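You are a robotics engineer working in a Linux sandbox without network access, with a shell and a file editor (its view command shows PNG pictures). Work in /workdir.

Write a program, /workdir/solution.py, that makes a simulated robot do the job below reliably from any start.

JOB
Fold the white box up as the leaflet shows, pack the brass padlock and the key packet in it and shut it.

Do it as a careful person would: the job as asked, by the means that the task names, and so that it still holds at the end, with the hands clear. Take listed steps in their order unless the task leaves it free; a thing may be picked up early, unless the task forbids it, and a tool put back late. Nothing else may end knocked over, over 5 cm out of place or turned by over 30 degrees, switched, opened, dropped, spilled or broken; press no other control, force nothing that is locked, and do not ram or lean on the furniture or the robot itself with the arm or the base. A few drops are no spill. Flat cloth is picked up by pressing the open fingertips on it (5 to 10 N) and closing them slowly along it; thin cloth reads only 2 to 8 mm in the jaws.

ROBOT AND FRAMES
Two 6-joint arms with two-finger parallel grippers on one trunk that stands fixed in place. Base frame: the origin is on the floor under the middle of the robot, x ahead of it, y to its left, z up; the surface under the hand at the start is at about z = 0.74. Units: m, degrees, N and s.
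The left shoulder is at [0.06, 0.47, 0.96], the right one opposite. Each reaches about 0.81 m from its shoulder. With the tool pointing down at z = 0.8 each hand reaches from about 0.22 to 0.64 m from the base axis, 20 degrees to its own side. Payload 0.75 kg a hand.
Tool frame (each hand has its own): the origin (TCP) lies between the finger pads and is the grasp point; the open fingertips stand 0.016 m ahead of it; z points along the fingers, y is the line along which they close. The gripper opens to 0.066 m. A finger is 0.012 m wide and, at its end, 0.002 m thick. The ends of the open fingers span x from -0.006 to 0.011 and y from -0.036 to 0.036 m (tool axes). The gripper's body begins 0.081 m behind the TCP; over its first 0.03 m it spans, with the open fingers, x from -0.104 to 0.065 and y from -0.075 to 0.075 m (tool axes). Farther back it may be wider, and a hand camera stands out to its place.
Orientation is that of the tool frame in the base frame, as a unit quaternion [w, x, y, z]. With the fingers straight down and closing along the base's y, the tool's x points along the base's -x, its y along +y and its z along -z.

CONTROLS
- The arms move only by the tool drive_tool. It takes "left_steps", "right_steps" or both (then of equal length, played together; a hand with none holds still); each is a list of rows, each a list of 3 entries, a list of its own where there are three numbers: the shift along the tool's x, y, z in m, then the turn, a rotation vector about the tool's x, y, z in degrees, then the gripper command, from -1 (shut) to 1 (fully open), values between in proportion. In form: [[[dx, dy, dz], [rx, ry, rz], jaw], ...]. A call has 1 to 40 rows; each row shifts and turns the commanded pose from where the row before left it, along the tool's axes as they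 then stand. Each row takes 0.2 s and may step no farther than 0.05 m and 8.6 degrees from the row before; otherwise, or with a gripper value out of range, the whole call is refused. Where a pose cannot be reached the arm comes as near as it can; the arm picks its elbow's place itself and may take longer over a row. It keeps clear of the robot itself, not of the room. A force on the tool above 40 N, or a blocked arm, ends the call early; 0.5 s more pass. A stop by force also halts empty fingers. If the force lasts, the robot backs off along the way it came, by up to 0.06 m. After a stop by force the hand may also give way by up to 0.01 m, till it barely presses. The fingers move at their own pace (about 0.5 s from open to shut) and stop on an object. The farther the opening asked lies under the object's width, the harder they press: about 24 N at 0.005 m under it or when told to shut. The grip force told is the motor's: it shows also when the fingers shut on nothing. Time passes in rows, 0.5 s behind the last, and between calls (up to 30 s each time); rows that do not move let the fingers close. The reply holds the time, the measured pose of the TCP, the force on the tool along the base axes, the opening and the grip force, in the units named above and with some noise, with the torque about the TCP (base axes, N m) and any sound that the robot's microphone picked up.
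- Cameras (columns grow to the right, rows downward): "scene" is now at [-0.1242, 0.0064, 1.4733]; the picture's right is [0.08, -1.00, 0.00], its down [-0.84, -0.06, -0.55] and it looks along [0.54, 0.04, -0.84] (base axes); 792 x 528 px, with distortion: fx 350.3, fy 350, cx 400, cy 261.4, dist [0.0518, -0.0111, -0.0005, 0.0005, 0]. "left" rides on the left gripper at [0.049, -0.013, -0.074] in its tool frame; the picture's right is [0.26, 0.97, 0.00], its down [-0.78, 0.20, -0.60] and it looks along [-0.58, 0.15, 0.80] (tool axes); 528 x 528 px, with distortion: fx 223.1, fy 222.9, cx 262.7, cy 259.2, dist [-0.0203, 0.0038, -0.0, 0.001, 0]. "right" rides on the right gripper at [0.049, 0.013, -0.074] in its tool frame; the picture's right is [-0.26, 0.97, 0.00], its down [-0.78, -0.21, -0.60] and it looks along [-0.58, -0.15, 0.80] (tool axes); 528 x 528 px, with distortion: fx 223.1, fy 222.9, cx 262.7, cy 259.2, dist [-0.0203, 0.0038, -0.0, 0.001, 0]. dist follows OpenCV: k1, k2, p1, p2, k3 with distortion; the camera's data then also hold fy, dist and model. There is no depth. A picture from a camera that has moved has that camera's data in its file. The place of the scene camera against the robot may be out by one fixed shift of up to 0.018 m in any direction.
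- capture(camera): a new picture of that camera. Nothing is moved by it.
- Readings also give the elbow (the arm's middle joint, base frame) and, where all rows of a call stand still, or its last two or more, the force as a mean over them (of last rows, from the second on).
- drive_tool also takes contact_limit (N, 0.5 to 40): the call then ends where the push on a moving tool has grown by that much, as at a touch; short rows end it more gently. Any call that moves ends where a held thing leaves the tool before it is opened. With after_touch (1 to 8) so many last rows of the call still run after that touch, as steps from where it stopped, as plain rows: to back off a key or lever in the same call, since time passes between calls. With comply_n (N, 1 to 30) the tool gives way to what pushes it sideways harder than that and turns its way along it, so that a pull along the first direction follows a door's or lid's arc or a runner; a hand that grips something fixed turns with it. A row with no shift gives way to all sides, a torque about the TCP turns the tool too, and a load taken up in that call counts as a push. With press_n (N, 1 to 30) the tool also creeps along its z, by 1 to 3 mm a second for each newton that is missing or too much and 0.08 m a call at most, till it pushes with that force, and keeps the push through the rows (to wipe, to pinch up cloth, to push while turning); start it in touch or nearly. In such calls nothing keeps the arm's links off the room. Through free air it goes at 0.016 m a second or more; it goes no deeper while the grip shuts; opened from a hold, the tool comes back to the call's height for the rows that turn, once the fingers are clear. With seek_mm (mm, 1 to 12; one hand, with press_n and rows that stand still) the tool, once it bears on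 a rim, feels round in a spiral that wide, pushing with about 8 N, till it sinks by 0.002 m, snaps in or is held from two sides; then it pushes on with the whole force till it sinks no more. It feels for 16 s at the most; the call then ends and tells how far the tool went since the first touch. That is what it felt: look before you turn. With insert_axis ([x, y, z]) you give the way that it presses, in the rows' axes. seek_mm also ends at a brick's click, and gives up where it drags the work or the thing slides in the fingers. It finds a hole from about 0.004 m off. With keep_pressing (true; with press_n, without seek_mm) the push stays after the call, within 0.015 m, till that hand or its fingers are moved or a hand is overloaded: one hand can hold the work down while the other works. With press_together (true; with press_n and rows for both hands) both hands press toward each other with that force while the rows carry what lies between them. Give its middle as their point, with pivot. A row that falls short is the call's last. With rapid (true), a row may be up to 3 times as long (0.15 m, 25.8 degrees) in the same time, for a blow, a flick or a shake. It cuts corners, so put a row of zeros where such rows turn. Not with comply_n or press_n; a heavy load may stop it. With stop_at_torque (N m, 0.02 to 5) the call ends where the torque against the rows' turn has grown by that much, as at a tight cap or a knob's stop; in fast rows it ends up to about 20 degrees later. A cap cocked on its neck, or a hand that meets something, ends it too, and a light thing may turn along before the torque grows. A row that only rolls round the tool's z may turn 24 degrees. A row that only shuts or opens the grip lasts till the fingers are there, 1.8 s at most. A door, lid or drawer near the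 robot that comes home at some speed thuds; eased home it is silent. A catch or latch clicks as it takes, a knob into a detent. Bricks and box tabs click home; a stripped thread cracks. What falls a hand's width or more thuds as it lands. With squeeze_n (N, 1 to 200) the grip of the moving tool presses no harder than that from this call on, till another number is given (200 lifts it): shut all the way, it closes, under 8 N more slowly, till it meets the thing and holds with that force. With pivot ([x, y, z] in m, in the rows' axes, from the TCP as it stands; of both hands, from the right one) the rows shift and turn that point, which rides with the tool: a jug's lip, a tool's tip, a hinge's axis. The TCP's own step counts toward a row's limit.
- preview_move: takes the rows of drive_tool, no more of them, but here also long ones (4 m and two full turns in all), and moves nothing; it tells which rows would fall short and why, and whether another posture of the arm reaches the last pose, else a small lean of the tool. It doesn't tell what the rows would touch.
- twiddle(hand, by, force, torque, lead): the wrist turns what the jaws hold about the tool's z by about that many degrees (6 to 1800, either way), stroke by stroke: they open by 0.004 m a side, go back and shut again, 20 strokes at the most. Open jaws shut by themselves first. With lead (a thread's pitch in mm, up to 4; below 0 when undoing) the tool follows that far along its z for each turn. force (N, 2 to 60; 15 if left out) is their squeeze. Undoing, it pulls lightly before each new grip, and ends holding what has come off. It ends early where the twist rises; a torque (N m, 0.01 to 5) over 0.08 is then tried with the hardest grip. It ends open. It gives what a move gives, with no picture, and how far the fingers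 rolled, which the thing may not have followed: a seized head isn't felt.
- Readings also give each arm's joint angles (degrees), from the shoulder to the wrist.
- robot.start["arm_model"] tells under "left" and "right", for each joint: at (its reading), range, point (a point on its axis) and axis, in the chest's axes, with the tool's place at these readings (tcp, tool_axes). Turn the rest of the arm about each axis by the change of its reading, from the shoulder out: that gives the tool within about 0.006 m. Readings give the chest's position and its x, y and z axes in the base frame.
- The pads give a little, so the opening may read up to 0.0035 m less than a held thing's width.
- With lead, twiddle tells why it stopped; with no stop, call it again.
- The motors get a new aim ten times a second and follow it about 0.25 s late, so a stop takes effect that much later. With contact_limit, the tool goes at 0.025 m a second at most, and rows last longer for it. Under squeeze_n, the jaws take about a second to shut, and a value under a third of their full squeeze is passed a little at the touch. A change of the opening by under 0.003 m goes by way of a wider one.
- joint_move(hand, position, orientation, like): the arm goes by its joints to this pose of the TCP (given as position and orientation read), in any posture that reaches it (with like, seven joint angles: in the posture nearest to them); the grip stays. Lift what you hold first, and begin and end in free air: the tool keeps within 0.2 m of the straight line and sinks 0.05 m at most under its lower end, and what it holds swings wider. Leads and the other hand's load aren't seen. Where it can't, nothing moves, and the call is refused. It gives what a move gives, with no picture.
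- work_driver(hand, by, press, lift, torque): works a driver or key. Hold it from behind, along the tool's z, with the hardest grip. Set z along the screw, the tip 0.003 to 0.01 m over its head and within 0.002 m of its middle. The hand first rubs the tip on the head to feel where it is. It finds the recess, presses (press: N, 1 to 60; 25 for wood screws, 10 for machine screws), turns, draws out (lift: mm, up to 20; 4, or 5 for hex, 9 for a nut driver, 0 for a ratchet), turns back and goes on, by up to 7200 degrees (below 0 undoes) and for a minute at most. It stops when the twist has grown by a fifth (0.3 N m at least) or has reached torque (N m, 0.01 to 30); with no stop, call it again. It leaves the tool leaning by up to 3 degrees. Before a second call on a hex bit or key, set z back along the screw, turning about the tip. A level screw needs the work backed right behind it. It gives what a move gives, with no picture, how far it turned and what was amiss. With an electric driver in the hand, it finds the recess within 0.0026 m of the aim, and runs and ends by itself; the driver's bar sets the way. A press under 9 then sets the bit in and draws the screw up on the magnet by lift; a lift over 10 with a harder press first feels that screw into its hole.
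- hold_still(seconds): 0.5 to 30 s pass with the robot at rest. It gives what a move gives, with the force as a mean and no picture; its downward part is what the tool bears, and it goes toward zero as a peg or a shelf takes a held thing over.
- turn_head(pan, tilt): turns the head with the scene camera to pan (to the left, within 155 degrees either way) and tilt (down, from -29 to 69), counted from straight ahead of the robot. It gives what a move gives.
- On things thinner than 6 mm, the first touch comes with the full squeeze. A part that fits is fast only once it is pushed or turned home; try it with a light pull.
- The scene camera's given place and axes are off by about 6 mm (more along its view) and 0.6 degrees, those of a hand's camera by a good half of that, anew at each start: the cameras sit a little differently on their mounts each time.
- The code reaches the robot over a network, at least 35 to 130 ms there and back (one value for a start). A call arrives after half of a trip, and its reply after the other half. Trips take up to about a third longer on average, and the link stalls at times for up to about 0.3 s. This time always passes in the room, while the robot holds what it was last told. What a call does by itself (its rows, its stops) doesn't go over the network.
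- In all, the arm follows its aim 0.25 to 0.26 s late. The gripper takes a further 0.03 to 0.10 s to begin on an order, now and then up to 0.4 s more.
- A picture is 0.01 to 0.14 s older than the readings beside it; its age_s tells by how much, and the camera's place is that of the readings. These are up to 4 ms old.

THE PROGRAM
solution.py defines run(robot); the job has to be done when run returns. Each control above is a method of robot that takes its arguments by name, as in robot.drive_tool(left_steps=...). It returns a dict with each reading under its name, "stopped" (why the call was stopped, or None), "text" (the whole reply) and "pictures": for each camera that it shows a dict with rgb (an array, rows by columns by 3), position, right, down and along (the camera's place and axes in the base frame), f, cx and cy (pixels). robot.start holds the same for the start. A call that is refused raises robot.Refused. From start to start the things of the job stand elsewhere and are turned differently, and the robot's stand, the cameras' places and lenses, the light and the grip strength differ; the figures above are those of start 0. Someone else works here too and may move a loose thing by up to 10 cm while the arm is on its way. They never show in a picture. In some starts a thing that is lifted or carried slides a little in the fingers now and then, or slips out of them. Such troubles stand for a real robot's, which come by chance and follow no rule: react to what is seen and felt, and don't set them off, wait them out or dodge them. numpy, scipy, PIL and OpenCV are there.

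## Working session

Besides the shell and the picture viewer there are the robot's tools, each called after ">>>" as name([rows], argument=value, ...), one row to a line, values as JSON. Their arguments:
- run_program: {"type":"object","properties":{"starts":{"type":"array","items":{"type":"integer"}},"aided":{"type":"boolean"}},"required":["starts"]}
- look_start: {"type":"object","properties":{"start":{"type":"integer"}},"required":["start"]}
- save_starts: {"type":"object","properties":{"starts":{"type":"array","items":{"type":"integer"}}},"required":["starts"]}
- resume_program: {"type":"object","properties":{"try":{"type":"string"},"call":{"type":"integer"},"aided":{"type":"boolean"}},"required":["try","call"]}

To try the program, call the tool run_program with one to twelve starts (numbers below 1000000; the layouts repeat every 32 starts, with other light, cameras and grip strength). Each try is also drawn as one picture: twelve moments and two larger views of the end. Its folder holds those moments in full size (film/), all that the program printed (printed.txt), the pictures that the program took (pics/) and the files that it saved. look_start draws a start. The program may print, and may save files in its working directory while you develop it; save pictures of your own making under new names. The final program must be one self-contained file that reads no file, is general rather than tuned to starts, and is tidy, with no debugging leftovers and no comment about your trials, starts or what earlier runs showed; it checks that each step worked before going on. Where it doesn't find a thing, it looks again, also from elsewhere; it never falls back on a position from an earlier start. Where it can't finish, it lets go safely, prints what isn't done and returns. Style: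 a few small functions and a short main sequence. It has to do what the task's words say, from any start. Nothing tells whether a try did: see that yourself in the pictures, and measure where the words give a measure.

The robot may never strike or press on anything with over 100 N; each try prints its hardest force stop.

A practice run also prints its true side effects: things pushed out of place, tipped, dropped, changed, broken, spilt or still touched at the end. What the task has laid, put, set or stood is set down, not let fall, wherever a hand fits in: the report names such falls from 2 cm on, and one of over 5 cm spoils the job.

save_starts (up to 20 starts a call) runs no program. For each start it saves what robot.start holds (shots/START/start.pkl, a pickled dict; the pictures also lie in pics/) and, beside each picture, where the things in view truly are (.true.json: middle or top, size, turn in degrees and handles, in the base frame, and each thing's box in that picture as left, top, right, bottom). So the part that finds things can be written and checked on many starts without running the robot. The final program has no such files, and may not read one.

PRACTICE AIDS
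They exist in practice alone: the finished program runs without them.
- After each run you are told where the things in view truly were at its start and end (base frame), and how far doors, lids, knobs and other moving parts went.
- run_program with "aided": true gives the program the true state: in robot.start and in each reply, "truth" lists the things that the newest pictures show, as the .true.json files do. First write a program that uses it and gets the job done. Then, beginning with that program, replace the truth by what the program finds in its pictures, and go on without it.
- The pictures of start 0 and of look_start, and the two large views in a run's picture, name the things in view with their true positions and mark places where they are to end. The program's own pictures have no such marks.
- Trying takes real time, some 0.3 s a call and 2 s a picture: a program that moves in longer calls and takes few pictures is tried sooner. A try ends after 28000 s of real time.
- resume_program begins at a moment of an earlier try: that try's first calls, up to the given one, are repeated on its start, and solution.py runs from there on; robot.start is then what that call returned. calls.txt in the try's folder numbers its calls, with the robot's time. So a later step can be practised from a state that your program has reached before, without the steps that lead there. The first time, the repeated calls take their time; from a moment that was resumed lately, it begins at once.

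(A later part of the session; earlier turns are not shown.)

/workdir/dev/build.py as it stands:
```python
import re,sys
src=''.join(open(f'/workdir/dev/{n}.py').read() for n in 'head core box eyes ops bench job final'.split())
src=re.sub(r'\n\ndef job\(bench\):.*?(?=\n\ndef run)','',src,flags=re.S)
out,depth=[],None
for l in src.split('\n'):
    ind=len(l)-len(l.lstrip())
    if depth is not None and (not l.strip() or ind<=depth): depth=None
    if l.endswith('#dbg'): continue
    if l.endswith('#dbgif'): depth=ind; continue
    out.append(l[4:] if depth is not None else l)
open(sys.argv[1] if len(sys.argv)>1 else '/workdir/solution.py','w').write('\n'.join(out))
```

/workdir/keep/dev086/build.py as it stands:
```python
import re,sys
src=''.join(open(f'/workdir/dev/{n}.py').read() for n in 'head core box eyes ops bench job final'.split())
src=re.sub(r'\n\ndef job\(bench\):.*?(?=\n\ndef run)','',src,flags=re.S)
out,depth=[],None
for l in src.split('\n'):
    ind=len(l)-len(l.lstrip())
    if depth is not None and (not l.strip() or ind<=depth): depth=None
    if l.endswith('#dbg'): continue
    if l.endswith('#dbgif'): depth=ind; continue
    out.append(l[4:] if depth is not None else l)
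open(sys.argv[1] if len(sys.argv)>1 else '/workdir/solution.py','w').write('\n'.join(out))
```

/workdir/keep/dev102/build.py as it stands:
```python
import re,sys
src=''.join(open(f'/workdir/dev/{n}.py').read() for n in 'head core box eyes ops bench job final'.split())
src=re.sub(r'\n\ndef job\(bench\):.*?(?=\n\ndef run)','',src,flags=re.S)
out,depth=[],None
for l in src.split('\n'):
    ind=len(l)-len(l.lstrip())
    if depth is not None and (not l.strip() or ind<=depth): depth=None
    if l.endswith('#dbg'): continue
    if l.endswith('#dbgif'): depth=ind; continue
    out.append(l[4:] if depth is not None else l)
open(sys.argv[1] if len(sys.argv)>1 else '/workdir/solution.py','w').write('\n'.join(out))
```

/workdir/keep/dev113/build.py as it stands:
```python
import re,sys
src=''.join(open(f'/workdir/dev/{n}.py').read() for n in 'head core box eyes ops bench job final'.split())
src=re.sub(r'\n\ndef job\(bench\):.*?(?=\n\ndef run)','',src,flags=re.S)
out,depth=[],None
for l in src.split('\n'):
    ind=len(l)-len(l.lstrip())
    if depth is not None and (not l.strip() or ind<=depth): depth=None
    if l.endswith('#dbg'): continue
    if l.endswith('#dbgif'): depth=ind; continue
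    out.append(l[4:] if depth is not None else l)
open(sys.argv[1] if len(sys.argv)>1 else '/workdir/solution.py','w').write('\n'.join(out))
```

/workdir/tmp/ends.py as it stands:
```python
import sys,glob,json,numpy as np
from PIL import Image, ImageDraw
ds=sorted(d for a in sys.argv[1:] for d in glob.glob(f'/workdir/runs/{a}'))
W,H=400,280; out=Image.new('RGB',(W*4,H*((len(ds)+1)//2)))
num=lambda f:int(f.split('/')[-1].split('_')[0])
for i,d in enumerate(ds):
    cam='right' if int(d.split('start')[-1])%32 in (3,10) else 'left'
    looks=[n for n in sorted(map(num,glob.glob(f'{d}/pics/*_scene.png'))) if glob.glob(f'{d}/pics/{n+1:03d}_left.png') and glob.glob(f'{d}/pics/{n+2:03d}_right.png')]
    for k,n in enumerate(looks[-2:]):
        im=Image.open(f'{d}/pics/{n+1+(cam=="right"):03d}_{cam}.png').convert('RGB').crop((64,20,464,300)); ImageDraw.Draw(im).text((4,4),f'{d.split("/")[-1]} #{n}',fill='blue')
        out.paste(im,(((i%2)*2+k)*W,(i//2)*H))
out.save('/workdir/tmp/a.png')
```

```bash
cd /workdir && cp keep/final113.py solution.py; for d in runs/119_*; do echo "== $d"; if grep -q ^CROWDED $d/log.txt; then sed -n '/^CROWDED/,$p' $d/log.txt | grep -v "found\|  here\|rehome" | cut -c1-150; else tail -15 $d/log.txt | cut -c1-150; fi; done
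```

```text
== runs/119_start1
CROWDED LOCK [424. 261. 748.] yaw -121 tilt 0 PACKET [341. 256. 748.] yaw -91 tilt 0
  stands 0.18 [337. 289. 740.] 90
  grip l e[ 0  0 -1] r[0 0 0] F[ 1 -1  7] g42.5/21
look#145 1.00 t209 box 422 -65 173  d[-1  0] -0.0  
PARTED LOCK [424. 261. 748.] yaw -121 tilt 0 PACKET [304. 280. 748.] yaw 0 tilt 0
stand 0.6796880649631314
  grip l e[ 0 -1 -2] r[0 0 0] F[-7  4  4] g40.0/21
stood LOCK [461. 227. 772.] yaw 176 tilt 90
direct (array([0.5, 0.2, 0.7]), np.int64(88))
  stands 0.63 [459. 223. 740.] 90
  grip l e[ 0  0 -2] r[0 0 0] F[ 1 -1  4] g16.5/21
 after LOCK [460. 258. 748.] yaw 176 tilt 0 l0.71 l0.48
  stands 0.52 [457. 277. 740.] 100
  grip l e[ 1 -1  1] r[0 0 0] F[-7  1  6] g41.7/20
 after LOCK [451. -82. 751.] yaw 168 tilt 0 l0.91[ 0.9  0.8  0.3  0.2 -4.2 -0.2 -1.8  0.1] l0.71
END t291 box 422 -65 173  
== runs/119_start28
CROWDED LOCK [450. 250. 748.] yaw -90 tilt 0 PACKET [389. 235. 748.] yaw 91 tilt 0
  stands 0.36 [418. 247. 740.] 0
  grip l e[ 4 -6 11] r[-1 -2  0] F[-6  2 32] g22.3/33
  TROUBLE fetch the jaws did not get the thing t188 box 458 -101 145  -
  stands 0.18 [404. 173. 740.] 100
  grip l e[-1  1  0] r[0 0 0] F[-5  5  6] g42.2/33
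look#159 0.99 t231 box 458 -101 145  d[-1  0] -0.2  
PARTED LOCK [467. 250. 748.] yaw -87 tilt 0 PACKET [553. 262. 748.] yaw -179 tilt 0
stand 0.9079658383085867
  grip l e[ 2  0 -1] r[0 0 0] F[-16   6   5] g39.5/33
stood LOCK [452. 210. 772.] yaw 175 tilt 90
direct (array([0.4, 0.2, 0.7]), np.int64(88))
  stands 0.58 [446. 207. 740.] 80
  grip l e[-1  0  0] r[0 0 0] F[ 2 -1  7] g16.5/33
 after LOCK [450. 237. 748.] yaw -180 tilt 0 l9.00[ 0.9  0.8  0.8  0.6 -3.8 -5.2] l0.48
  stands 0.39 [446. 255. 740.] 90
  grip l e[ 0 -1  1] r[0 0 0] F[-3  2  6] g41.3/33
  TROUBLE fetch a pose is out of the left arm's reach t299 box 458 -101 145  -
 after LOCK [452. 236. 748.] yaw -173 tilt 0 l9.00 l9.00
END t311 box 458 -101 145  
== runs/119_start39
CROWDED LOCK [419. 271. 748.] yaw 91 tilt 0 PACKET [484. 257. 748.] yaw 90 tilt 0
  stands 0.18 [484. 287. 740.] 90
  grip l e[ 1  1 -4] r[0 0 0] F[-3  2  5] g42.3/32
look#139 1.00 t207 box 469 -47 177  d[-1  0] -0.6  
PARTED LOCK [411. 280. 748.] yaw 76 tilt 0 PACKET [322. 281. 748.] yaw -180 tilt 0
stand 1.0862372549260977
  grip l e[ 1 -1  0] r[0 0 0] F[-4  2  4] g39.2/33
stood LOCK [463. 205. 748.] yaw -1 tilt 180
stand 1.0172950348187908
  grip l e[0 0 0] r[0 0 0] F[-2  1  4] g39.5/33
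stood LOCK [465. 230. 772.] yaw 45 tilt 90
direct (array([0.5, 0.2, 0.7]), np.int64(132))
  stands 0.65 [470. 227. 740.] 130
  grip l e[ 0  1 -2] r[0 0 0] F[ 6 -2  6] g16.5/33
 after LOCK [461. 260. 748.] yaw 1 tilt 180 l0.99[ 1.   0.8  0.9  0.1 -2.3 -1.7 -0.3] l0.48
  stands 0.54 [462. 279. 740.] 90
  grip l e[ 1 -1  1] r[0 0 0] F[-6  1  5] g41.3/33
 after LOCK [498. -67. 751.] yaw -7 tilt 180 l1.07[ 1.1  1.   0.3  0.2 -4.2 -1.1  0.1] l0.87
END t299 box 469 -47 177  
```

```bash
cd /workdir && python3 dev/build.py && cp solution.py keep/final120.py && rm -rf keep/dev120 && cp -r dev keep/dev120 && grep -c "dbg\|log(" solution.py; python3 -c "import solution" && diff keep/final113.py solution.py | grep '^>' | cut -c1-175 | sed -n '22,80p'; grep -B1 "stands 0.5[0-9]" runs/119_*/log.txt | cut -c1-120
```

```text
2
>     """Take the standing padlock by its faces, set it down at the goal leaning so far that it tips, and let it slide off the lower finger."""
>     def way(face, flip, lean, bearing):
>         here = grasp(place + Z * 0.014, face + flip, lean, 0)
>         turn = rot(Z, bearing) @ rot(Y, 40) @ rot(Z, -face)
>         return [here, here.but(tip=goal - rot(Z, bearing) @ X * 0.02 + Z * 0.007 + turn @ (here.tip - place), R=turn @ here.R)]
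>     options = itertools.product((yaw, yaw + 180), (0, 180), range(-30, 31, 15), (0, 180, -90 * np.sign(goal[1])))
>     here, there = easiest(arm, (way(*option) for option in options), rims=rims)
>     travel((arm, here.shifted(Z * 0.06)))
>     carry(arm, here, there, 0.028, 0.018, -there.R[:, 2])
>         if thing is padlock:
>             return self.find(standing_padlock)
>         raise Trouble(f'the {thing.__name__.replace("standing_", "")} is not to be seen')
> def free_spot(bench, place, taken):
>     """A spot beyond the box's front that is near this place and clear of the one that is taken."""
>     spots = [x * X + bench.aside * bench.front_arm.outward + TABLE * Z for x in max(0.29, bench.room.near + 0.05) + np.arange(0, 0.21, 0.02)]
>     return min(spots, key=lambda spot: abs(spot[0] - place[0]) + 9 * max(0, 0.11 - np.linalg.norm(spot - taken)) + 9 * max(0, 0.06 - abs(spot[0] - 0.39)))
> 
> 
>     """Carry a thing to the goal, unless a last look from over it shows that it has gone, or that it has to be laid flat first."""
>     view = bench.close_view(arm)
>     stands, foot, facing = view.search(standing_padlock, place, 0.035, range(0, 180, 10))
>     score, place, yaw = view.search(thing, place, 0.025, yaw + np.r_[-15:16:3, 75:106:3])
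>     if thing is padlock and stands > max(0.3, score - 0.05):
>         lay_flat(arm, foot, facing, free_spot(bench, foot, bench.find(packet)[0]) if bench.box.standing() else goal, rims)
>     elif score > FOUND:
> def part(bench, arm):
>     """Where the two things lie so close that a finger may not fit between them, push the packet the way that has the most room."""
>     (place, yaw), lock, room = bench.find(packet), bench.find(padlock), bench.room
>     if np.linalg.norm(place - lock[0]) > 0.09:
>         return
>     corners, rims = np.vstack([solids[0] for solids in padlock(*lock).values()]), bench.box.rims()
> 
>     def space(push):
>         start, end = push[0], place + push[1] * 0.8
>         margins = end[0] - room.near, room.far - end[0], room.left - end[1], end[1] - room.right, np.linalg.norm(rims - end, axis=1).min() - 0.02
>         return min(np.linalg.norm(corners - start, axis=1).min(), np.linalg.norm(end - lock[0]) - 0.06, *margins)
>     ways = [(rot(Z, yaw + turn) @ X, behind) for turn, behind in ((0, 0.037), (90, 0.05), (180, 0.037), (270, 0.05))]
>     shove(arm, *max(((place - way * behind, way * far) for way, behind in ways for far in (0.05, 0.08, 0.11)), key=space), rims)
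> 
> 
>             if not bench.attempt(fetch, bench, arm, thing, place, yaw, free_spot(bench, place, taken), (90, 270), 0.028):
>                 bench.attempt(part, bench, arm)
>             if not bench.attempt(fetch, bench, arm.other, thing, place, yaw, goal, (0, 180), 0.028):
>                 bench.attempt(part, bench, arm.other)
>         through = bench.attempt(fetch, bench, bench.front_arm, thing, *bench.find(thing), bench.box(x, 0, 3), bench.box.yaw + np.array([0, 180]), 0.072)
>         if not through and len(missing) == 2:
>             bench.attempt(part, bench, bench.front_arm)
runs/119_start1/log.txt-  found padlock 0.77 [459 271] 179 d[ 0 -3] 3
runs/119_start1/log.txt:  stands 0.52 [457. 277. 740.] 100
--
runs/119_start28/log.txt-  found padlock 0.39 [448 205] 334 d[  1 -20] -21
runs/119_start28/log.txt:  stands 0.58 [446. 207. 740.] 80
--
runs/119_start39/log.txt-  found padlock 0.77 [464 273] 182 d[ 2 31] 1
runs/119_start39/log.txt:  stands 0.54 [462. 279. 740.] 90
```

>>> run_program(starts=[176,177,190,195,199,200,202,205])

```text
start 176: the program ran to its end; ended at 736 s after 379 calls; force stops 1, the hardest at 40 N; side effects: none; picture: runs/120_start176/film.png
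truly, at the start (base frame, m): white box middle [0.379, -0.054, 0.741], turned 176.0 degrees; brass padlock middle [0.349, 0.253, 0.748], turned 178.0 degrees; white box inside top [0.379, -0.056, 0.743], turned 176.0 degrees; key packet middle [0.455, 0.24, 0.748], turned -109.0 degrees; white box right side middle [0.266, -0.046, 0.741], turned to -0.0 degrees (shut 90.0, open 0.0); white box back wall middle [0.372, -0.152, 0.741], turned to -0.0 degrees (shut 90.0, open 0.0); white box right back ear middle [0.259, -0.143, 0.741], turned to 0.0 degrees (shut 90.0, open 0.0); white box front wall middle [0.386, 0.044, 0.741], turned to -0.0 degrees (shut 90.0, open 0.0); white box right front ear middle [0.273, 0.051, 0.741], turned to -0.0 degrees (shut 90.0, open 0.0); white box wall top middle [0.388, 0.074, 0.741], turned to -0.0 degrees (shut 90.0, open 0.0); white box left side middle [0.492, -0.063, 0.741], turned to -0.0 degrees (shut 90.0, open 0.0); white box inner wall middle [0.39, 0.103, 0.741], turned to -0.0 degrees (shut 90.0, open 0.0); white box left back ear middle [0.485, -0.16, 0.741], turned to 0.0 degrees (shut 90.0, open 0.0); white box lid middle [0.365, -0.245, 0.741], turned to -0.0 degrees (shut 90.0, open 0.0); white box left front ear middle [0.499, 0.035, 0.741], turned to -0.0 degrees (shut 90.0, open 0.0); white box right lid wing middle [0.263, -0.241, 0.741], turned to 0.0 degrees (shut 90.0, open 0.0)
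truly, at the end (base frame, m): lever key middle [0.316, 0.627, 0.781], turned -90.0 degrees; lock cover middle [0.413, 0.763, 0.747], turned -93.0 degrees; deadbolt middle [0.314, 0.793, 0.749], turned -86.0 degrees; white box wall top middle [0.387, 0.108, 0.794], turned to 94.1 degrees (shut 90.0, open 0.0); white box front wall middle [0.387, 0.111, 0.768], turned to 89.5 degrees (shut 90.0, open 0.0); white box inner wall middle [0.387, 0.104, 0.768], turned to 85.1 degrees (shut 90.0, open 0.0)
truly, parts that move: white box right side turns from 90 (shut) to 0 (open) degrees: -0 at the start, -0 to 157.3 on the way, 90.4 at the end; white box back wall turns from 90 (shut) to 0 (open) degrees: -0 at the start, -0.4 to 90.5 on the way, 87.7 at the end; white box right back ear turns from 90 (shut) to 0 (open) degrees: 0 at the start, -63.6 to 160.8 on the way, 89.5 at the end; white box front wall turns from 90 (shut) to 0 (open) degrees: -0 at the start, -0.1 to 90.4 on the way, 89.5 at the end; white box right front ear turns from 90 (shut) to 0 (open) degrees: -0 at the start, -66.8 to 160.3 on the way, 89.6 at the end; white box wall top turns from 90 (shut) to 0 (open) degrees: -0 at the start, -0 to 94.7 on the way, 94.1 at the end; white box left side turns from 90 (shut) to 0 (open) degrees: -0 at the start, -0 to 149.8 on the way, 90.1 at the end; white box inner wall turns from 90 (shut) to 0 (open) degrees: -0 at the start, -0.1 to 109.3 on the way, 85.1 at the end

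start 177: the program ran to its end; ended at 754 s after 403 calls; force stops 0; side effects: none; picture: runs/120_start177/film.png
truly, at the start (base frame, m): white box middle [0.418, -0.183, 0.741], turned 177.0 degrees; brass padlock middle [0.689, 0.159, 0.748], turned -19.0 degrees; white box inside top [0.418, -0.184, 0.743], turned 177.0 degrees; key packet middle [0.468, 0.24, 0.748], turned 75.0 degrees; white box right front ear middle [0.31, -0.08, 0.741], turned to -0.0 degrees (shut 90.0, open 0.0); white box right side middle [0.305, -0.178, 0.741], turned to -0.0 degrees (shut 90.0, open 0.0); white box front wall middle [0.423, -0.085, 0.741], turned to -0.0 degrees (shut 90.0, open 0.0); white box right back ear middle [0.301, -0.275, 0.741], turned to 0.0 degrees (shut 90.0, open 0.0); white box wall top middle [0.424, -0.055, 0.741], turned to -0.0 degrees (shut 90.0, open 0.0); white box inner wall middle [0.426, -0.025, 0.741], turned to -0.0 degrees (shut 90.0, open 0.0); white box back wall middle [0.414, -0.281, 0.741], turned to -0.0 degrees (shut 90.0, open 0.0); white box right lid wing middle [0.308, -0.372, 0.741], turned to 0.0 degrees (shut 90.0, open 0.0); white box left front ear middle [0.536, -0.09, 0.741], turned to -0.0 degrees (shut 90.0, open 0.0); white box left side middle [0.531, -0.188, 0.741], turned to -0.0 degrees (shut 90.0, open 0.0)
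truly, at the end (base frame, m): lever key middle [0.416, 0.577, 0.781], turned -90.0 degrees; cover screw middle [0.413, 0.607, 0.765], turned 90.0 degrees; cover screw middle [0.413, 0.633, 0.765], turned 90.0 degrees; deadbolt middle [0.414, 0.743, 0.749], turned -86.0 degrees; lock cover middle [0.513, 0.713, 0.747], turned -93.0 degrees; white box wall top middle [0.407, 0.104, 0.794], turned to 94.0 degrees (shut 90.0, open 0.0); white box front wall middle [0.407, 0.107, 0.768], turned to 89.5 degrees (shut 90.0, open 0.0); white box inner wall middle [0.407, 0.1, 0.768], turned to 85.3 degrees (shut 90.0, open 0.0)
truly, parts that move: white box right front ear turns from 90 (shut) to 0 (open) degrees: -0 at the start, -65.5 to 159.6 on the way, 89.6 at the end; white box right side turns from 90 (shut) to 0 (open) degrees: -0 at the start, -0 to 156.9 on the way, 90.4 at the end; white box front wall turns from 90 (shut) to 0 (open) degrees: -0 at the start, -0.1 to 90.5 on the way, 89.5 at the end; white box right back ear turns from 90 (shut) to 0 (open) degrees: 0 at the start, -62.4 to 162.4 on the way, 89.5 at the end; white box wall top turns from 90 (shut) to 0 (open) degrees: -0 at the start, -0 to 94.4 on the way, 94 at the end; white box inner wall turns from 90 (shut) to 0 (open) degrees: -0 at the start, -0 to 109 on the way, 85.3 at the end; white box back wall turns from 90 (shut) to 0 (open) degrees: -0 at the start, -0.3 to 90.5 on the way, 87.8 at the end; white box right lid wing turns from 90 (shut) to 0 (open) degrees: 0 at the start, 0 to 159.6 on the way, 92.8 at the end

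start 190: the program ran to its end; ended at 747 s after 395 calls; force stops 0; side effects: none; picture: runs/120_start190/film.png
truly, at the start (base frame, m): white box middle [0.362, -0.201, 0.741], turned 152.0 degrees; brass padlock middle [0.32, 0.165, 0.748], turned 98.0 degrees; white box inside top [0.361, -0.202, 0.743], turned 152.0 degrees; key packet middle [0.404, 0.125, 0.748], turned 76.0 degrees; white box front wall middle [0.408, -0.114, 0.741], turned to -0.0 degrees (shut 90.0, open 0.0); white box wall top middle [0.422, -0.088, 0.741], turned to -0.0 degrees (shut 90.0, open 0.0); white box left side middle [0.462, -0.254, 0.741], turned to -0.0 degrees (shut 90.0, open 0.0); white box right side middle [0.262, -0.147, 0.741], turned to -0.0 degrees (shut 90.0, open 0.0); white box back wall middle [0.315, -0.287, 0.741], turned to -0.0 degrees (shut 90.0, open 0.0); white box inner wall middle [0.436, -0.062, 0.741], turned to -0.0 degrees (shut 90.0, open 0.0); white box left front ear middle [0.507, -0.168, 0.741], turned to -0.0 degrees (shut 90.0, open 0.0); white box right front ear middle [0.308, -0.062, 0.741], turned to -0.0 degrees (shut 90.0, open 0.0); white box left back ear middle [0.416, -0.34, 0.741], turned to 0.0 degrees (shut 90.0, open 0.0); white box right back ear middle [0.216, -0.234, 0.741], turned to 0.0 degrees (shut 90.0, open 0.0); white box lid middle [0.272, -0.37, 0.741], turned to -0.0 degrees (shut 90.0, open 0.0); white box left lid wing middle [0.36, -0.42, 0.741], turned to 0.0 degrees (shut 90.0, open 0.0)
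truly, at the end (base frame, m): lever key middle [0.316, 0.477, 0.781], turned -90.0 degrees; lock cover middle [0.413, 0.613, 0.747], turned -93.0 degrees; deadbolt middle [0.314, 0.643, 0.749], turned -86.0 degrees; keyhole curtain middle [0.376, 0.722, 0.749], turned -65.0 degrees; yellow screwdriver middle [0.513, 0.648, 0.755], turned -88.0 degrees; white box wall top middle [0.388, 0.107, 0.794], turned to 93.8 degrees (shut 90.0, open 0.0); white box front wall middle [0.388, 0.111, 0.768], turned to 89.5 degrees (shut 90.0, open 0.0); lock case middle [0.353, 0.848, 0.76], turned -90.0 degrees; white box inner wall middle [0.388, 0.104, 0.768], turned to 85.5 degrees (shut 90.0, open 0.0); leaflet middle [0.677, -0.293, 0.873], turned -92.0 degrees; white box lid flap middle [0.387, 0.099, 0.771], turned to 86.9 degrees (shut 90.0, open 0.0)
truly, parts that move: white box front wall turns from 90 (shut) to 0 (open) degrees: -0 at the start, -0.1 to 90.5 on the way, 89.5 at the end; white box wall top turns from 90 (shut) to 0 (open) degrees: -0 at the start, -0.1 to 94.2 on the way, 93.8 at the end; white box left side turns from 90 (shut) to 0 (open) degrees: -0 at the start, -0 to 158.5 on the way, 90.6 at the end; white box right side turns from 90 (shut) to 0 (open) degrees: -0 at the start, -0 to 151.8 on the way, 90.1 at the end; white box back wall turns from 90 (shut) to 0 (open) degrees: -0 at the start, -0.6 to 90.5 on the way, 87.7 at the end; white box inner wall turns from 90 (shut) to 0 (open) degrees: -0 at the start, -0.1 to 109.2 on the way, 85.5 at the end; white box left front ear turns from 90 (shut) to 0 (open) degrees: -0 at the start, -70.6 to 162.7 on the way, 89.6 at the end; white box right front ear turns from 90 (shut) to 0 (open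) degrees: -0 at the start, -47.9 to 158.1 on the way, 89.6 at the end

start 195: the program ran to its end; ended at 843 s after 462 calls; force stops 0; side effects: none; picture: runs/120_start195/film.png
truly, at the start (base frame, m): white box middle [0.465, -0.177, 0.741], turned -12.0 degrees; brass padlock middle [0.383, 0.188, 0.748], turned -121.0 degrees; white box inside top [0.465, -0.176, 0.743], turned -12.0 degrees; key packet middle [0.607, 0.177, 0.748], turned -143.0 degrees; white box left lid wing middle [0.405, 0.034, 0.741], turned to 0.0 degrees (shut 90.0, open 0.0); white box left back ear middle [0.375, -0.058, 0.741], turned to 0.0 degrees (shut 90.0, open 0.0); white box lid flap middle [0.523, 0.096, 0.741], turned to 0.0 degrees (shut 90.0, open 0.0); white box left side middle [0.354, -0.154, 0.741], turned to -0.0 degrees (shut 90.0, open 0.0); white box lid middle [0.505, 0.01, 0.741], turned to 0.0 degrees (shut 90.0, open 0.0); white box left front ear middle [0.334, -0.249, 0.741], turned to -0.0 degrees (shut 90.0, open 0.0); white box back wall middle [0.485, -0.081, 0.741], turned to -0.0 degrees (shut 90.0, open 0.0); white box right lid wing middle [0.605, -0.008, 0.741], turned to 0.0 degrees (shut 90.0, open 0.0); white box front wall middle [0.445, -0.273, 0.741], turned to -0.0 degrees (shut 90.0, open 0.0); white box wall top middle [0.439, -0.303, 0.741], turned to -0.0 degrees (shut 90.0, open 0.0); white box inner wall middle [0.432, -0.331, 0.741], turned to -0.0 degrees (shut 90.0, open 0.0); white box right back ear middle [0.596, -0.105, 0.741], turned to 0.0 degrees (shut 90.0, open 0.0)
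truly, at the end (base frame, m): lever key middle [0.416, 0.527, 0.781], turned -90.0 degrees; deadbolt middle [0.414, 0.693, 0.749], turned -86.0 degrees; lock cover middle [0.513, 0.663, 0.747], turned -93.0 degrees; keyhole curtain middle [0.476, 0.772, 0.749], turned -65.0 degrees; white box wall top middle [0.397, -0.104, 0.795], turned to 82.6 degrees (shut 90.0, open 0.0); white box front wall middle [0.397, -0.108, 0.768], turned to 89.5 degrees (shut 90.0, open 0.0); white box inner wall middle [0.397, -0.1, 0.769], turned to 96.5 degrees (shut 90.0, open 0.0)
truly, parts that move: white box left lid wing turns from 90 (shut) to 0 (open) degrees: 0 at the start, 0 to 160.9 on the way, 93.6 at the end; white box left back ear turns from 90 (shut) to 0 (open) degrees: 0 at the start, -65.9 to 158.4 on the way, 89.5 at the end; white box lid flap turns from 90 (shut) to 0 (open) degrees: 0 at the start, -0.1 to 113.2 on the way, 86.7 at the end; white box left side turns from 90 (shut) to 0 (open) degrees: -0 at the start, -0 to 157 on the way, 89.4 at the end; white box lid turns from 90 (shut) to 0 (open) degrees: 0 at the start, -0.9 to 93.1 on the way, 93.1 at the end; white box left front ear turns from 90 (shut) to 0 (open) degrees: -0 at the start, -62 to 161.2 on the way, 89.6 at the end; white box back wall turns from 90 (shut) to 0 (open) degrees: -0 at the start, -0.7 to 90.5 on the way, 87.7 at the end; white box right lid wing turns from 90 (shut) to 0 (open) degrees: 0 at the start, 0 to 163.9 on the way, 95.3 at the end

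start 199: the program ran to its end; ended at 732 s after 390 calls; force stops 0; side effects: none; picture: runs/120_start199/film.png
truly, at the start (base frame, m): white box middle [0.469, -0.047, 0.741], turned 177.0 degrees; brass padlock middle [0.374, 0.214, 0.748], turned 19.0 degrees; white box inside top [0.469, -0.049, 0.743], turned 177.0 degrees; key packet middle [0.435, 0.319, 0.748], turned -106.0 degrees; white box right side middle [0.357, -0.041, 0.741], turned to -0.0 degrees (shut 90.0, open 0.0); white box right front ear middle [0.362, 0.057, 0.741], turned to -0.0 degrees (shut 90.0, open 0.0); white box right back ear middle [0.351, -0.138, 0.741], turned to 0.0 degrees (shut 90.0, open 0.0); white box front wall middle [0.475, 0.051, 0.741], turned to -0.0 degrees (shut 90.0, open 0.0); white box back wall middle [0.464, -0.145, 0.741], turned to -0.0 degrees (shut 90.0, open 0.0); white box inner wall middle [0.479, 0.11, 0.741], turned to -0.0 degrees (shut 90.0, open 0.0); white box wall top middle [0.477, 0.081, 0.741], turned to -0.0 degrees (shut 90.0, open 0.0); white box right lid wing middle [0.356, -0.235, 0.741], turned to 0.0 degrees (shut 90.0, open 0.0); white box lid middle [0.458, -0.238, 0.741], turned to -0.0 degrees (shut 90.0, open 0.0); white box left side middle [0.582, -0.054, 0.741], turned to -0.0 degrees (shut 90.0, open 0.0); white box left front ear middle [0.588, 0.044, 0.741], turned to -0.0 degrees (shut 90.0, open 0.0); white box left back ear middle [0.577, -0.151, 0.741], turned to 0.0 degrees (shut 90.0, open 0.0)
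truly, at the end (base frame, m): lever key middle [0.365, 0.627, 0.781], turned -90.0 degrees; lock cover middle [0.463, 0.763, 0.747], turned -93.0 degrees; deadbolt middle [0.364, 0.793, 0.749], turned -86.0 degrees; white box wall top middle [0.386, 0.11, 0.794], turned to 94.4 degrees (shut 90.0, open 0.0); white box front wall middle [0.386, 0.113, 0.768], turned to 89.5 degrees (shut 90.0, open 0.0); white box inner wall middle [0.386, 0.106, 0.768], turned to 84.8 degrees (shut 90.0, open 0.0); white box lid flap middle [0.386, 0.102, 0.772], turned to 87.0 degrees (shut 90.0, open 0.0)
truly, parts that move: white box right side turns from 90 (shut) to 0 (open) degrees: -0 at the start, -0 to 156.8 on the way, 90.7 at the end; white box right front ear turns from 90 (shut) to 0 (open) degrees: -0 at the start, -65.4 to 158.3 on the way, 89.6 at the end; white box right back ear turns from 90 (shut) to 0 (open) degrees: 0 at the start, -61.9 to 162.2 on the way, 89.6 at the end; white box front wall turns from 90 (shut) to 0 (open) degrees: -0 at the start, -0.1 to 90.4 on the way, 89.5 at the end; white box back wall turns from 90 (shut) to 0 (open) degrees: -0 at the start, -0.3 to 90.5 on the way, 87.6 at the end; white box inner wall turns from 90 (shut) to 0 (open) degrees: -0 at the start, -0.1 to 109.9 on the way, 84.8 at the end; white box wall top turns from 90 (shut) to 0 (open) degrees: -0 at the start, -0.1 to 94.4 on the way, 94.4 at the end; white box right lid wing turns from 90 (shut) to 0 (open) degrees: 0 at the start, 0 to 158.2 on the way, 92.4 at the end

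start 200: the program ran to its end; ended at 721 s after 378 calls; force stops 0; side effects: none; picture: runs/120_start200/film.png
truly, at the start (base frame, m): white box middle [0.342, 0.022, 0.741], turned -151.0 degrees; brass padlock middle [0.309, 0.299, 0.748], turned 152.0 degrees; white box inside top [0.343, 0.021, 0.743], turned -151.0 degrees; key packet middle [0.438, 0.278, 0.748], turned -91.0 degrees; white box right side middle [0.244, -0.033, 0.741], turned to -0.0 degrees (shut 90.0, open 0.0); white box right back ear middle [0.292, -0.118, 0.741], turned to 0.0 degrees (shut 90.0, open 0.0); white box back wall middle [0.391, -0.063, 0.741], turned to -0.0 degrees (shut 90.0, open 0.0); white box left front ear middle [0.393, 0.163, 0.741], turned to -0.0 degrees (shut 90.0, open 0.0); white box right front ear middle [0.196, 0.052, 0.741], turned to -0.0 degrees (shut 90.0, open 0.0); white box front wall middle [0.294, 0.108, 0.741], turned to -0.0 degrees (shut 90.0, open 0.0); white box wall top middle [0.28, 0.134, 0.741], turned to -0.0 degrees (shut 90.0, open 0.0); white box inner wall middle [0.265, 0.16, 0.741], turned to -0.0 degrees (shut 90.0, open 0.0); white box left side middle [0.441, 0.078, 0.741], turned to -0.0 degrees (shut 90.0, open 0.0); white box right lid wing middle [0.349, -0.197, 0.741], turned to 0.0 degrees (shut 90.0, open 0.0); white box lid middle [0.436, -0.144, 0.741], turned to 0.0 degrees (shut 90.0, open 0.0); white box left back ear middle [0.489, -0.007, 0.741], turned to 0.0 degrees (shut 90.0, open 0.0)
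truly, at the end (base frame, m): lever key middle [0.316, 0.627, 0.781], turned -90.0 degrees; cover screw middle [0.313, 0.657, 0.765], turned 90.0 degrees; cover screw middle [0.313, 0.683, 0.765], turned 90.0 degrees; lock cover middle [0.413, 0.763, 0.747], turned -93.0 degrees; deadbolt middle [0.314, 0.793, 0.749], turned -86.0 degrees; white box wall top middle [0.389, 0.106, 0.794], turned to 94.1 degrees (shut 90.0, open 0.0); white box front wall middle [0.389, 0.109, 0.768], turned to 89.5 degrees (shut 90.0, open 0.0); white box inner wall middle [0.389, 0.102, 0.768], turned to 85.1 degrees (shut 90.0, open 0.0); white box lid flap middle [0.389, 0.098, 0.769], turned to 85.9 degrees (shut 90.0, open 0.0)
truly, parts that move: white box right side turns from 90 (shut) to 0 (open) degrees: -0 at the start, -0 to 154.8 on the way, 90.1 at the end; white box right back ear turns from 90 (shut) to 0 (open) degrees: 0 at the start, -58 to 160.9 on the way, 89.5 at the end; white box back wall turns from 90 (shut) to 0 (open) degrees: -0 at the start, -0.7 to 90.5 on the way, 87.7 at the end; white box left front ear turns from 90 (shut) to 0 (open) degrees: -0 at the start, -40.6 to 161 on the way, 89.6 at the end; white box right front ear turns from 90 (shut) to 0 (open) degrees: -0 at the start, -58 to 160 on the way, 89.6 at the end; white box front wall turns from 90 (shut) to 0 (open) degrees: -0 at the start, -0.1 to 90.5 on the way, 89.5 at the end; white box wall top turns from 90 (shut) to 0 (open) degrees: -0 at the start, -0 to 94.2 on the way, 94.1 at the end; white box inner wall turns from 90 (shut) to 0 (open) degrees: -0 at the start, -0 to 110.1 on the way, 85.1 at the end

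start 202: the program ran to its end; ended at 865 s after 474 calls; force stops 0; side effects: none; picture: runs/120_start202/film.png
truly, at the start (base frame, m): white box middle [0.364, -0.126, 0.741], turned -17.0 degrees; brass padlock middle [0.559, 0.128, 0.748], turned -108.0 degrees; white box inside top [0.364, -0.125, 0.743], turned -17.0 degrees; key packet middle [0.355, 0.209, 0.748], turned 56.0 degrees; white box left side middle [0.255, -0.094, 0.741], turned to -0.0 degrees (shut 90.0, open 0.0); white box front wall middle [0.335, -0.22, 0.741], turned to -0.0 degrees (shut 90.0, open 0.0); white box left front ear middle [0.227, -0.187, 0.741], turned to -0.0 degrees (shut 90.0, open 0.0); white box wall top middle [0.326, -0.249, 0.741], turned to -0.0 degrees (shut 90.0, open 0.0); white box back wall middle [0.392, -0.032, 0.741], turned to -0.0 degrees (shut 90.0, open 0.0); white box inner wall middle [0.318, -0.277, 0.741], turned to -0.0 degrees (shut 90.0, open 0.0); white box left back ear middle [0.284, 0.0, 0.741], turned to 0.0 degrees (shut 90.0, open 0.0); white box right side middle [0.472, -0.159, 0.741], turned to -0.0 degrees (shut 90.0, open 0.0); white box right front ear middle [0.443, -0.253, 0.741], turned to -0.0 degrees (shut 90.0, open 0.0); white box left lid wing middle [0.323, 0.089, 0.741], turned to 0.0 degrees (shut 90.0, open 0.0); white box right back ear middle [0.5, -0.066, 0.741], turned to 0.0 degrees (shut 90.0, open 0.0); white box lid flap middle [0.445, 0.141, 0.741], turned to 0.0 degrees (shut 90.0, open 0.0)
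truly, at the end (base frame, m): white box middle [0.386, -0.036, 0.741], turned 1.0 degrees; lever key middle [0.316, 0.527, 0.781], turned -90.0 degrees; cover screw middle [0.313, 0.557, 0.765], turned 90.0 degrees; cover screw middle [0.313, 0.583, 0.765], turned 90.0 degrees; lock cover middle [0.413, 0.663, 0.747], turned -93.0 degrees; deadbolt middle [0.314, 0.693, 0.749], turned -86.0 degrees; keyhole curtain middle [0.376, 0.772, 0.749], turned -65.0 degrees; yellow screwdriver middle [0.513, 0.698, 0.755], turned -88.0 degrees; white box wall top middle [0.387, -0.104, 0.794], turned to 93.7 degrees (shut 90.0, open 0.0); white box front wall middle [0.387, -0.108, 0.768], turned to 89.5 degrees (shut 90.0, open 0.0)
truly, parts that move: white box left side turns from 90 (shut) to 0 (open) degrees: -0 at the start, -0 to 156.8 on the way, 90 at the end; white box front wall turns from 90 (shut) to 0 (open) degrees: -0 at the start, -0.1 to 90.3 on the way, 89.5 at the end; white box left front ear turns from 90 (shut) to 0 (open) degrees: -0 at the start, -61.6 to 160.4 on the way, 89.6 at the end; white box wall top turns from 90 (shut) to 0 (open) degrees: -0 at the start, -0.1 to 94.3 on the way, 93.7 at the end; white box back wall turns from 90 (shut) to 0 (open) degrees: -0 at the start, -0.4 to 90.6 on the way, 87.7 at the end; white box inner wall turns from 90 (shut) to 0 (open) degrees: -0 at the start, -0.1 to 110.4 on the way, 85.5 at the end; white box left back ear turns from 90 (shut) to 0 (open) degrees: 0 at the start, -65.1 to 159.1 on the way, 89.5 at the end; white box right side turns from 90 (shut) to 0 (open) degrees: -0 at the start, -0 to 157.8 on the way, 90.5 at the end

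start 205: the program ran to its end; ended at 401 s after 244 calls; force stops 0; side effects: none; picture: runs/120_start205/film.png
truly, at the start (base frame, m): white box middle [0.446, -0.093, 0.741], turned -162.0 degrees; brass padlock middle [0.49, 0.255, 0.748], turned 92.0 degrees; white box inside top [0.447, -0.095, 0.743], turned -162.0 degrees; key packet middle [0.52, 0.178, 0.748], turned -105.0 degrees; white box right side middle [0.338, -0.128, 0.741], turned to 0.0 degrees (shut 90.0, open 0.0); white box right back ear middle [0.369, -0.221, 0.741], turned to 0.0 degrees (shut 90.0, open 0.0); white box back wall middle [0.476, -0.187, 0.741], turned to -0.0 degrees (shut 90.0, open 0.0); white box right front ear middle [0.309, -0.035, 0.741], turned to -0.0 degrees (shut 90.0, open 0.0); white box front wall middle [0.416, 0.0, 0.741], turned to -0.0 degrees (shut 90.0, open 0.0); white box wall top middle [0.407, 0.029, 0.741], turned to -0.0 degrees (shut 90.0, open 0.0); white box left side middle [0.554, -0.058, 0.741], turned to -0.0 degrees (shut 90.0, open 0.0); white box inner wall middle [0.398, 0.057, 0.741], turned to -0.0 degrees (shut 90.0, open 0.0); white box right lid wing middle [0.409, -0.31, 0.741], turned to 0.0 degrees (shut 90.0, open 0.0); white box lid middle [0.505, -0.275, 0.741], turned to 0.0 degrees (shut 90.0, open 0.0); white box left back ear middle [0.584, -0.151, 0.741], turned to 0.0 degrees (shut 90.0, open 0.0); white box left front ear middle [0.524, 0.034, 0.741], turned to -0.0 degrees (shut 90.0, open 0.0)
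truly, at the end (base frame, m): white box middle [0.389, -0.022, 0.742], turned -180.0 degrees; brass padlock middle [0.411, 0.275, 0.748], turned 89.0 degrees; white box inside top [0.389, -0.023, 0.743], turned -180.0 degrees; key packet middle [0.555, 0.281, 0.748], turned 0.0 degrees; lever key middle [0.415, 0.577, 0.781], turned -90.0 degrees; white box lid flap middle [0.391, -0.301, 0.742], turned to 0.0 degrees (shut 90.0, open 0.0); white box right lid wing middle [0.288, -0.217, 0.742], turned to 0.0 degrees (shut 90.0, open 0.0); white box lid middle [0.39, -0.213, 0.742], turned to -0.0 degrees (shut 90.0, open 0.0); deadbolt middle [0.414, 0.743, 0.749], turned -86.0 degrees; lock cover middle [0.513, 0.713, 0.747], turned -93.0 degrees; white box left lid wing middle [0.492, -0.215, 0.742], turned to 0.0 degrees (shut 90.0, open 0.0); white box inner wall middle [0.388, 0.136, 0.742], turned to -0.0 degrees (shut 90.0, open 0.0)
truly, parts that move: white box right side turns from 90 (shut) to 0 (open) degrees: 0 at the start, 0 to 154.1 on the way, 89.3 at the end; white box right back ear turns from 90 (shut) to 0 (open) degrees: 0 at the start, -51.7 to 161.2 on the way, 92.5 at the end; white box back wall turns from 90 (shut) to 0 (open) degrees: -0 at the start, -0.3 to 0.3 on the way, 0 at the end; white box right front ear turns from 90 (shut) to 0 (open) degrees: -0 at the start, -56.6 to -0 on the way, -30.8 at the end; white box front wall turns from 90 (shut) to 0 (open) degrees: -0 at the start, -0 to 0.2 on the way, 0.1 at the end; white box wall top turns from 90 (shut) to 0 (open) degrees: -0 at the start, -0 to -0 on the way, -0 at the end; white box left side turns from 90 (shut) to 0 (open) degrees: -0 at the start, -0 to 151.8 on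 the way, 90.2 at the end; white box inner wall turns from 90 (shut) to 0 (open) degrees: -0 at the start, -0 to -0 on the way, -0 at the end
Stopped because the panel ('ear', 1, -1) would not stay folded. Not done: fold the tray, fold the lid, pack the padlock and the packet, shut the lid.
```

```bash
cd /workdir; for f in runs/120_*/printed.txt; do echo "$f: $(cat $f)"; done; python3 tmp/ends.py '120_*'
```

```text
runs/120_start176/printed.txt: 
runs/120_start177/printed.txt: 
runs/120_start190/printed.txt: 
runs/120_start195/printed.txt: 
runs/120_start199/printed.txt: 
runs/120_start200/printed.txt: 
runs/120_start202/printed.txt: 
runs/120_start205/printed.txt: Stopped because the panel ('ear', 1, -1) would not stay folded. Not done: fold the tray, fold the lid, pack the padlock and the packet, shut the lid.
```

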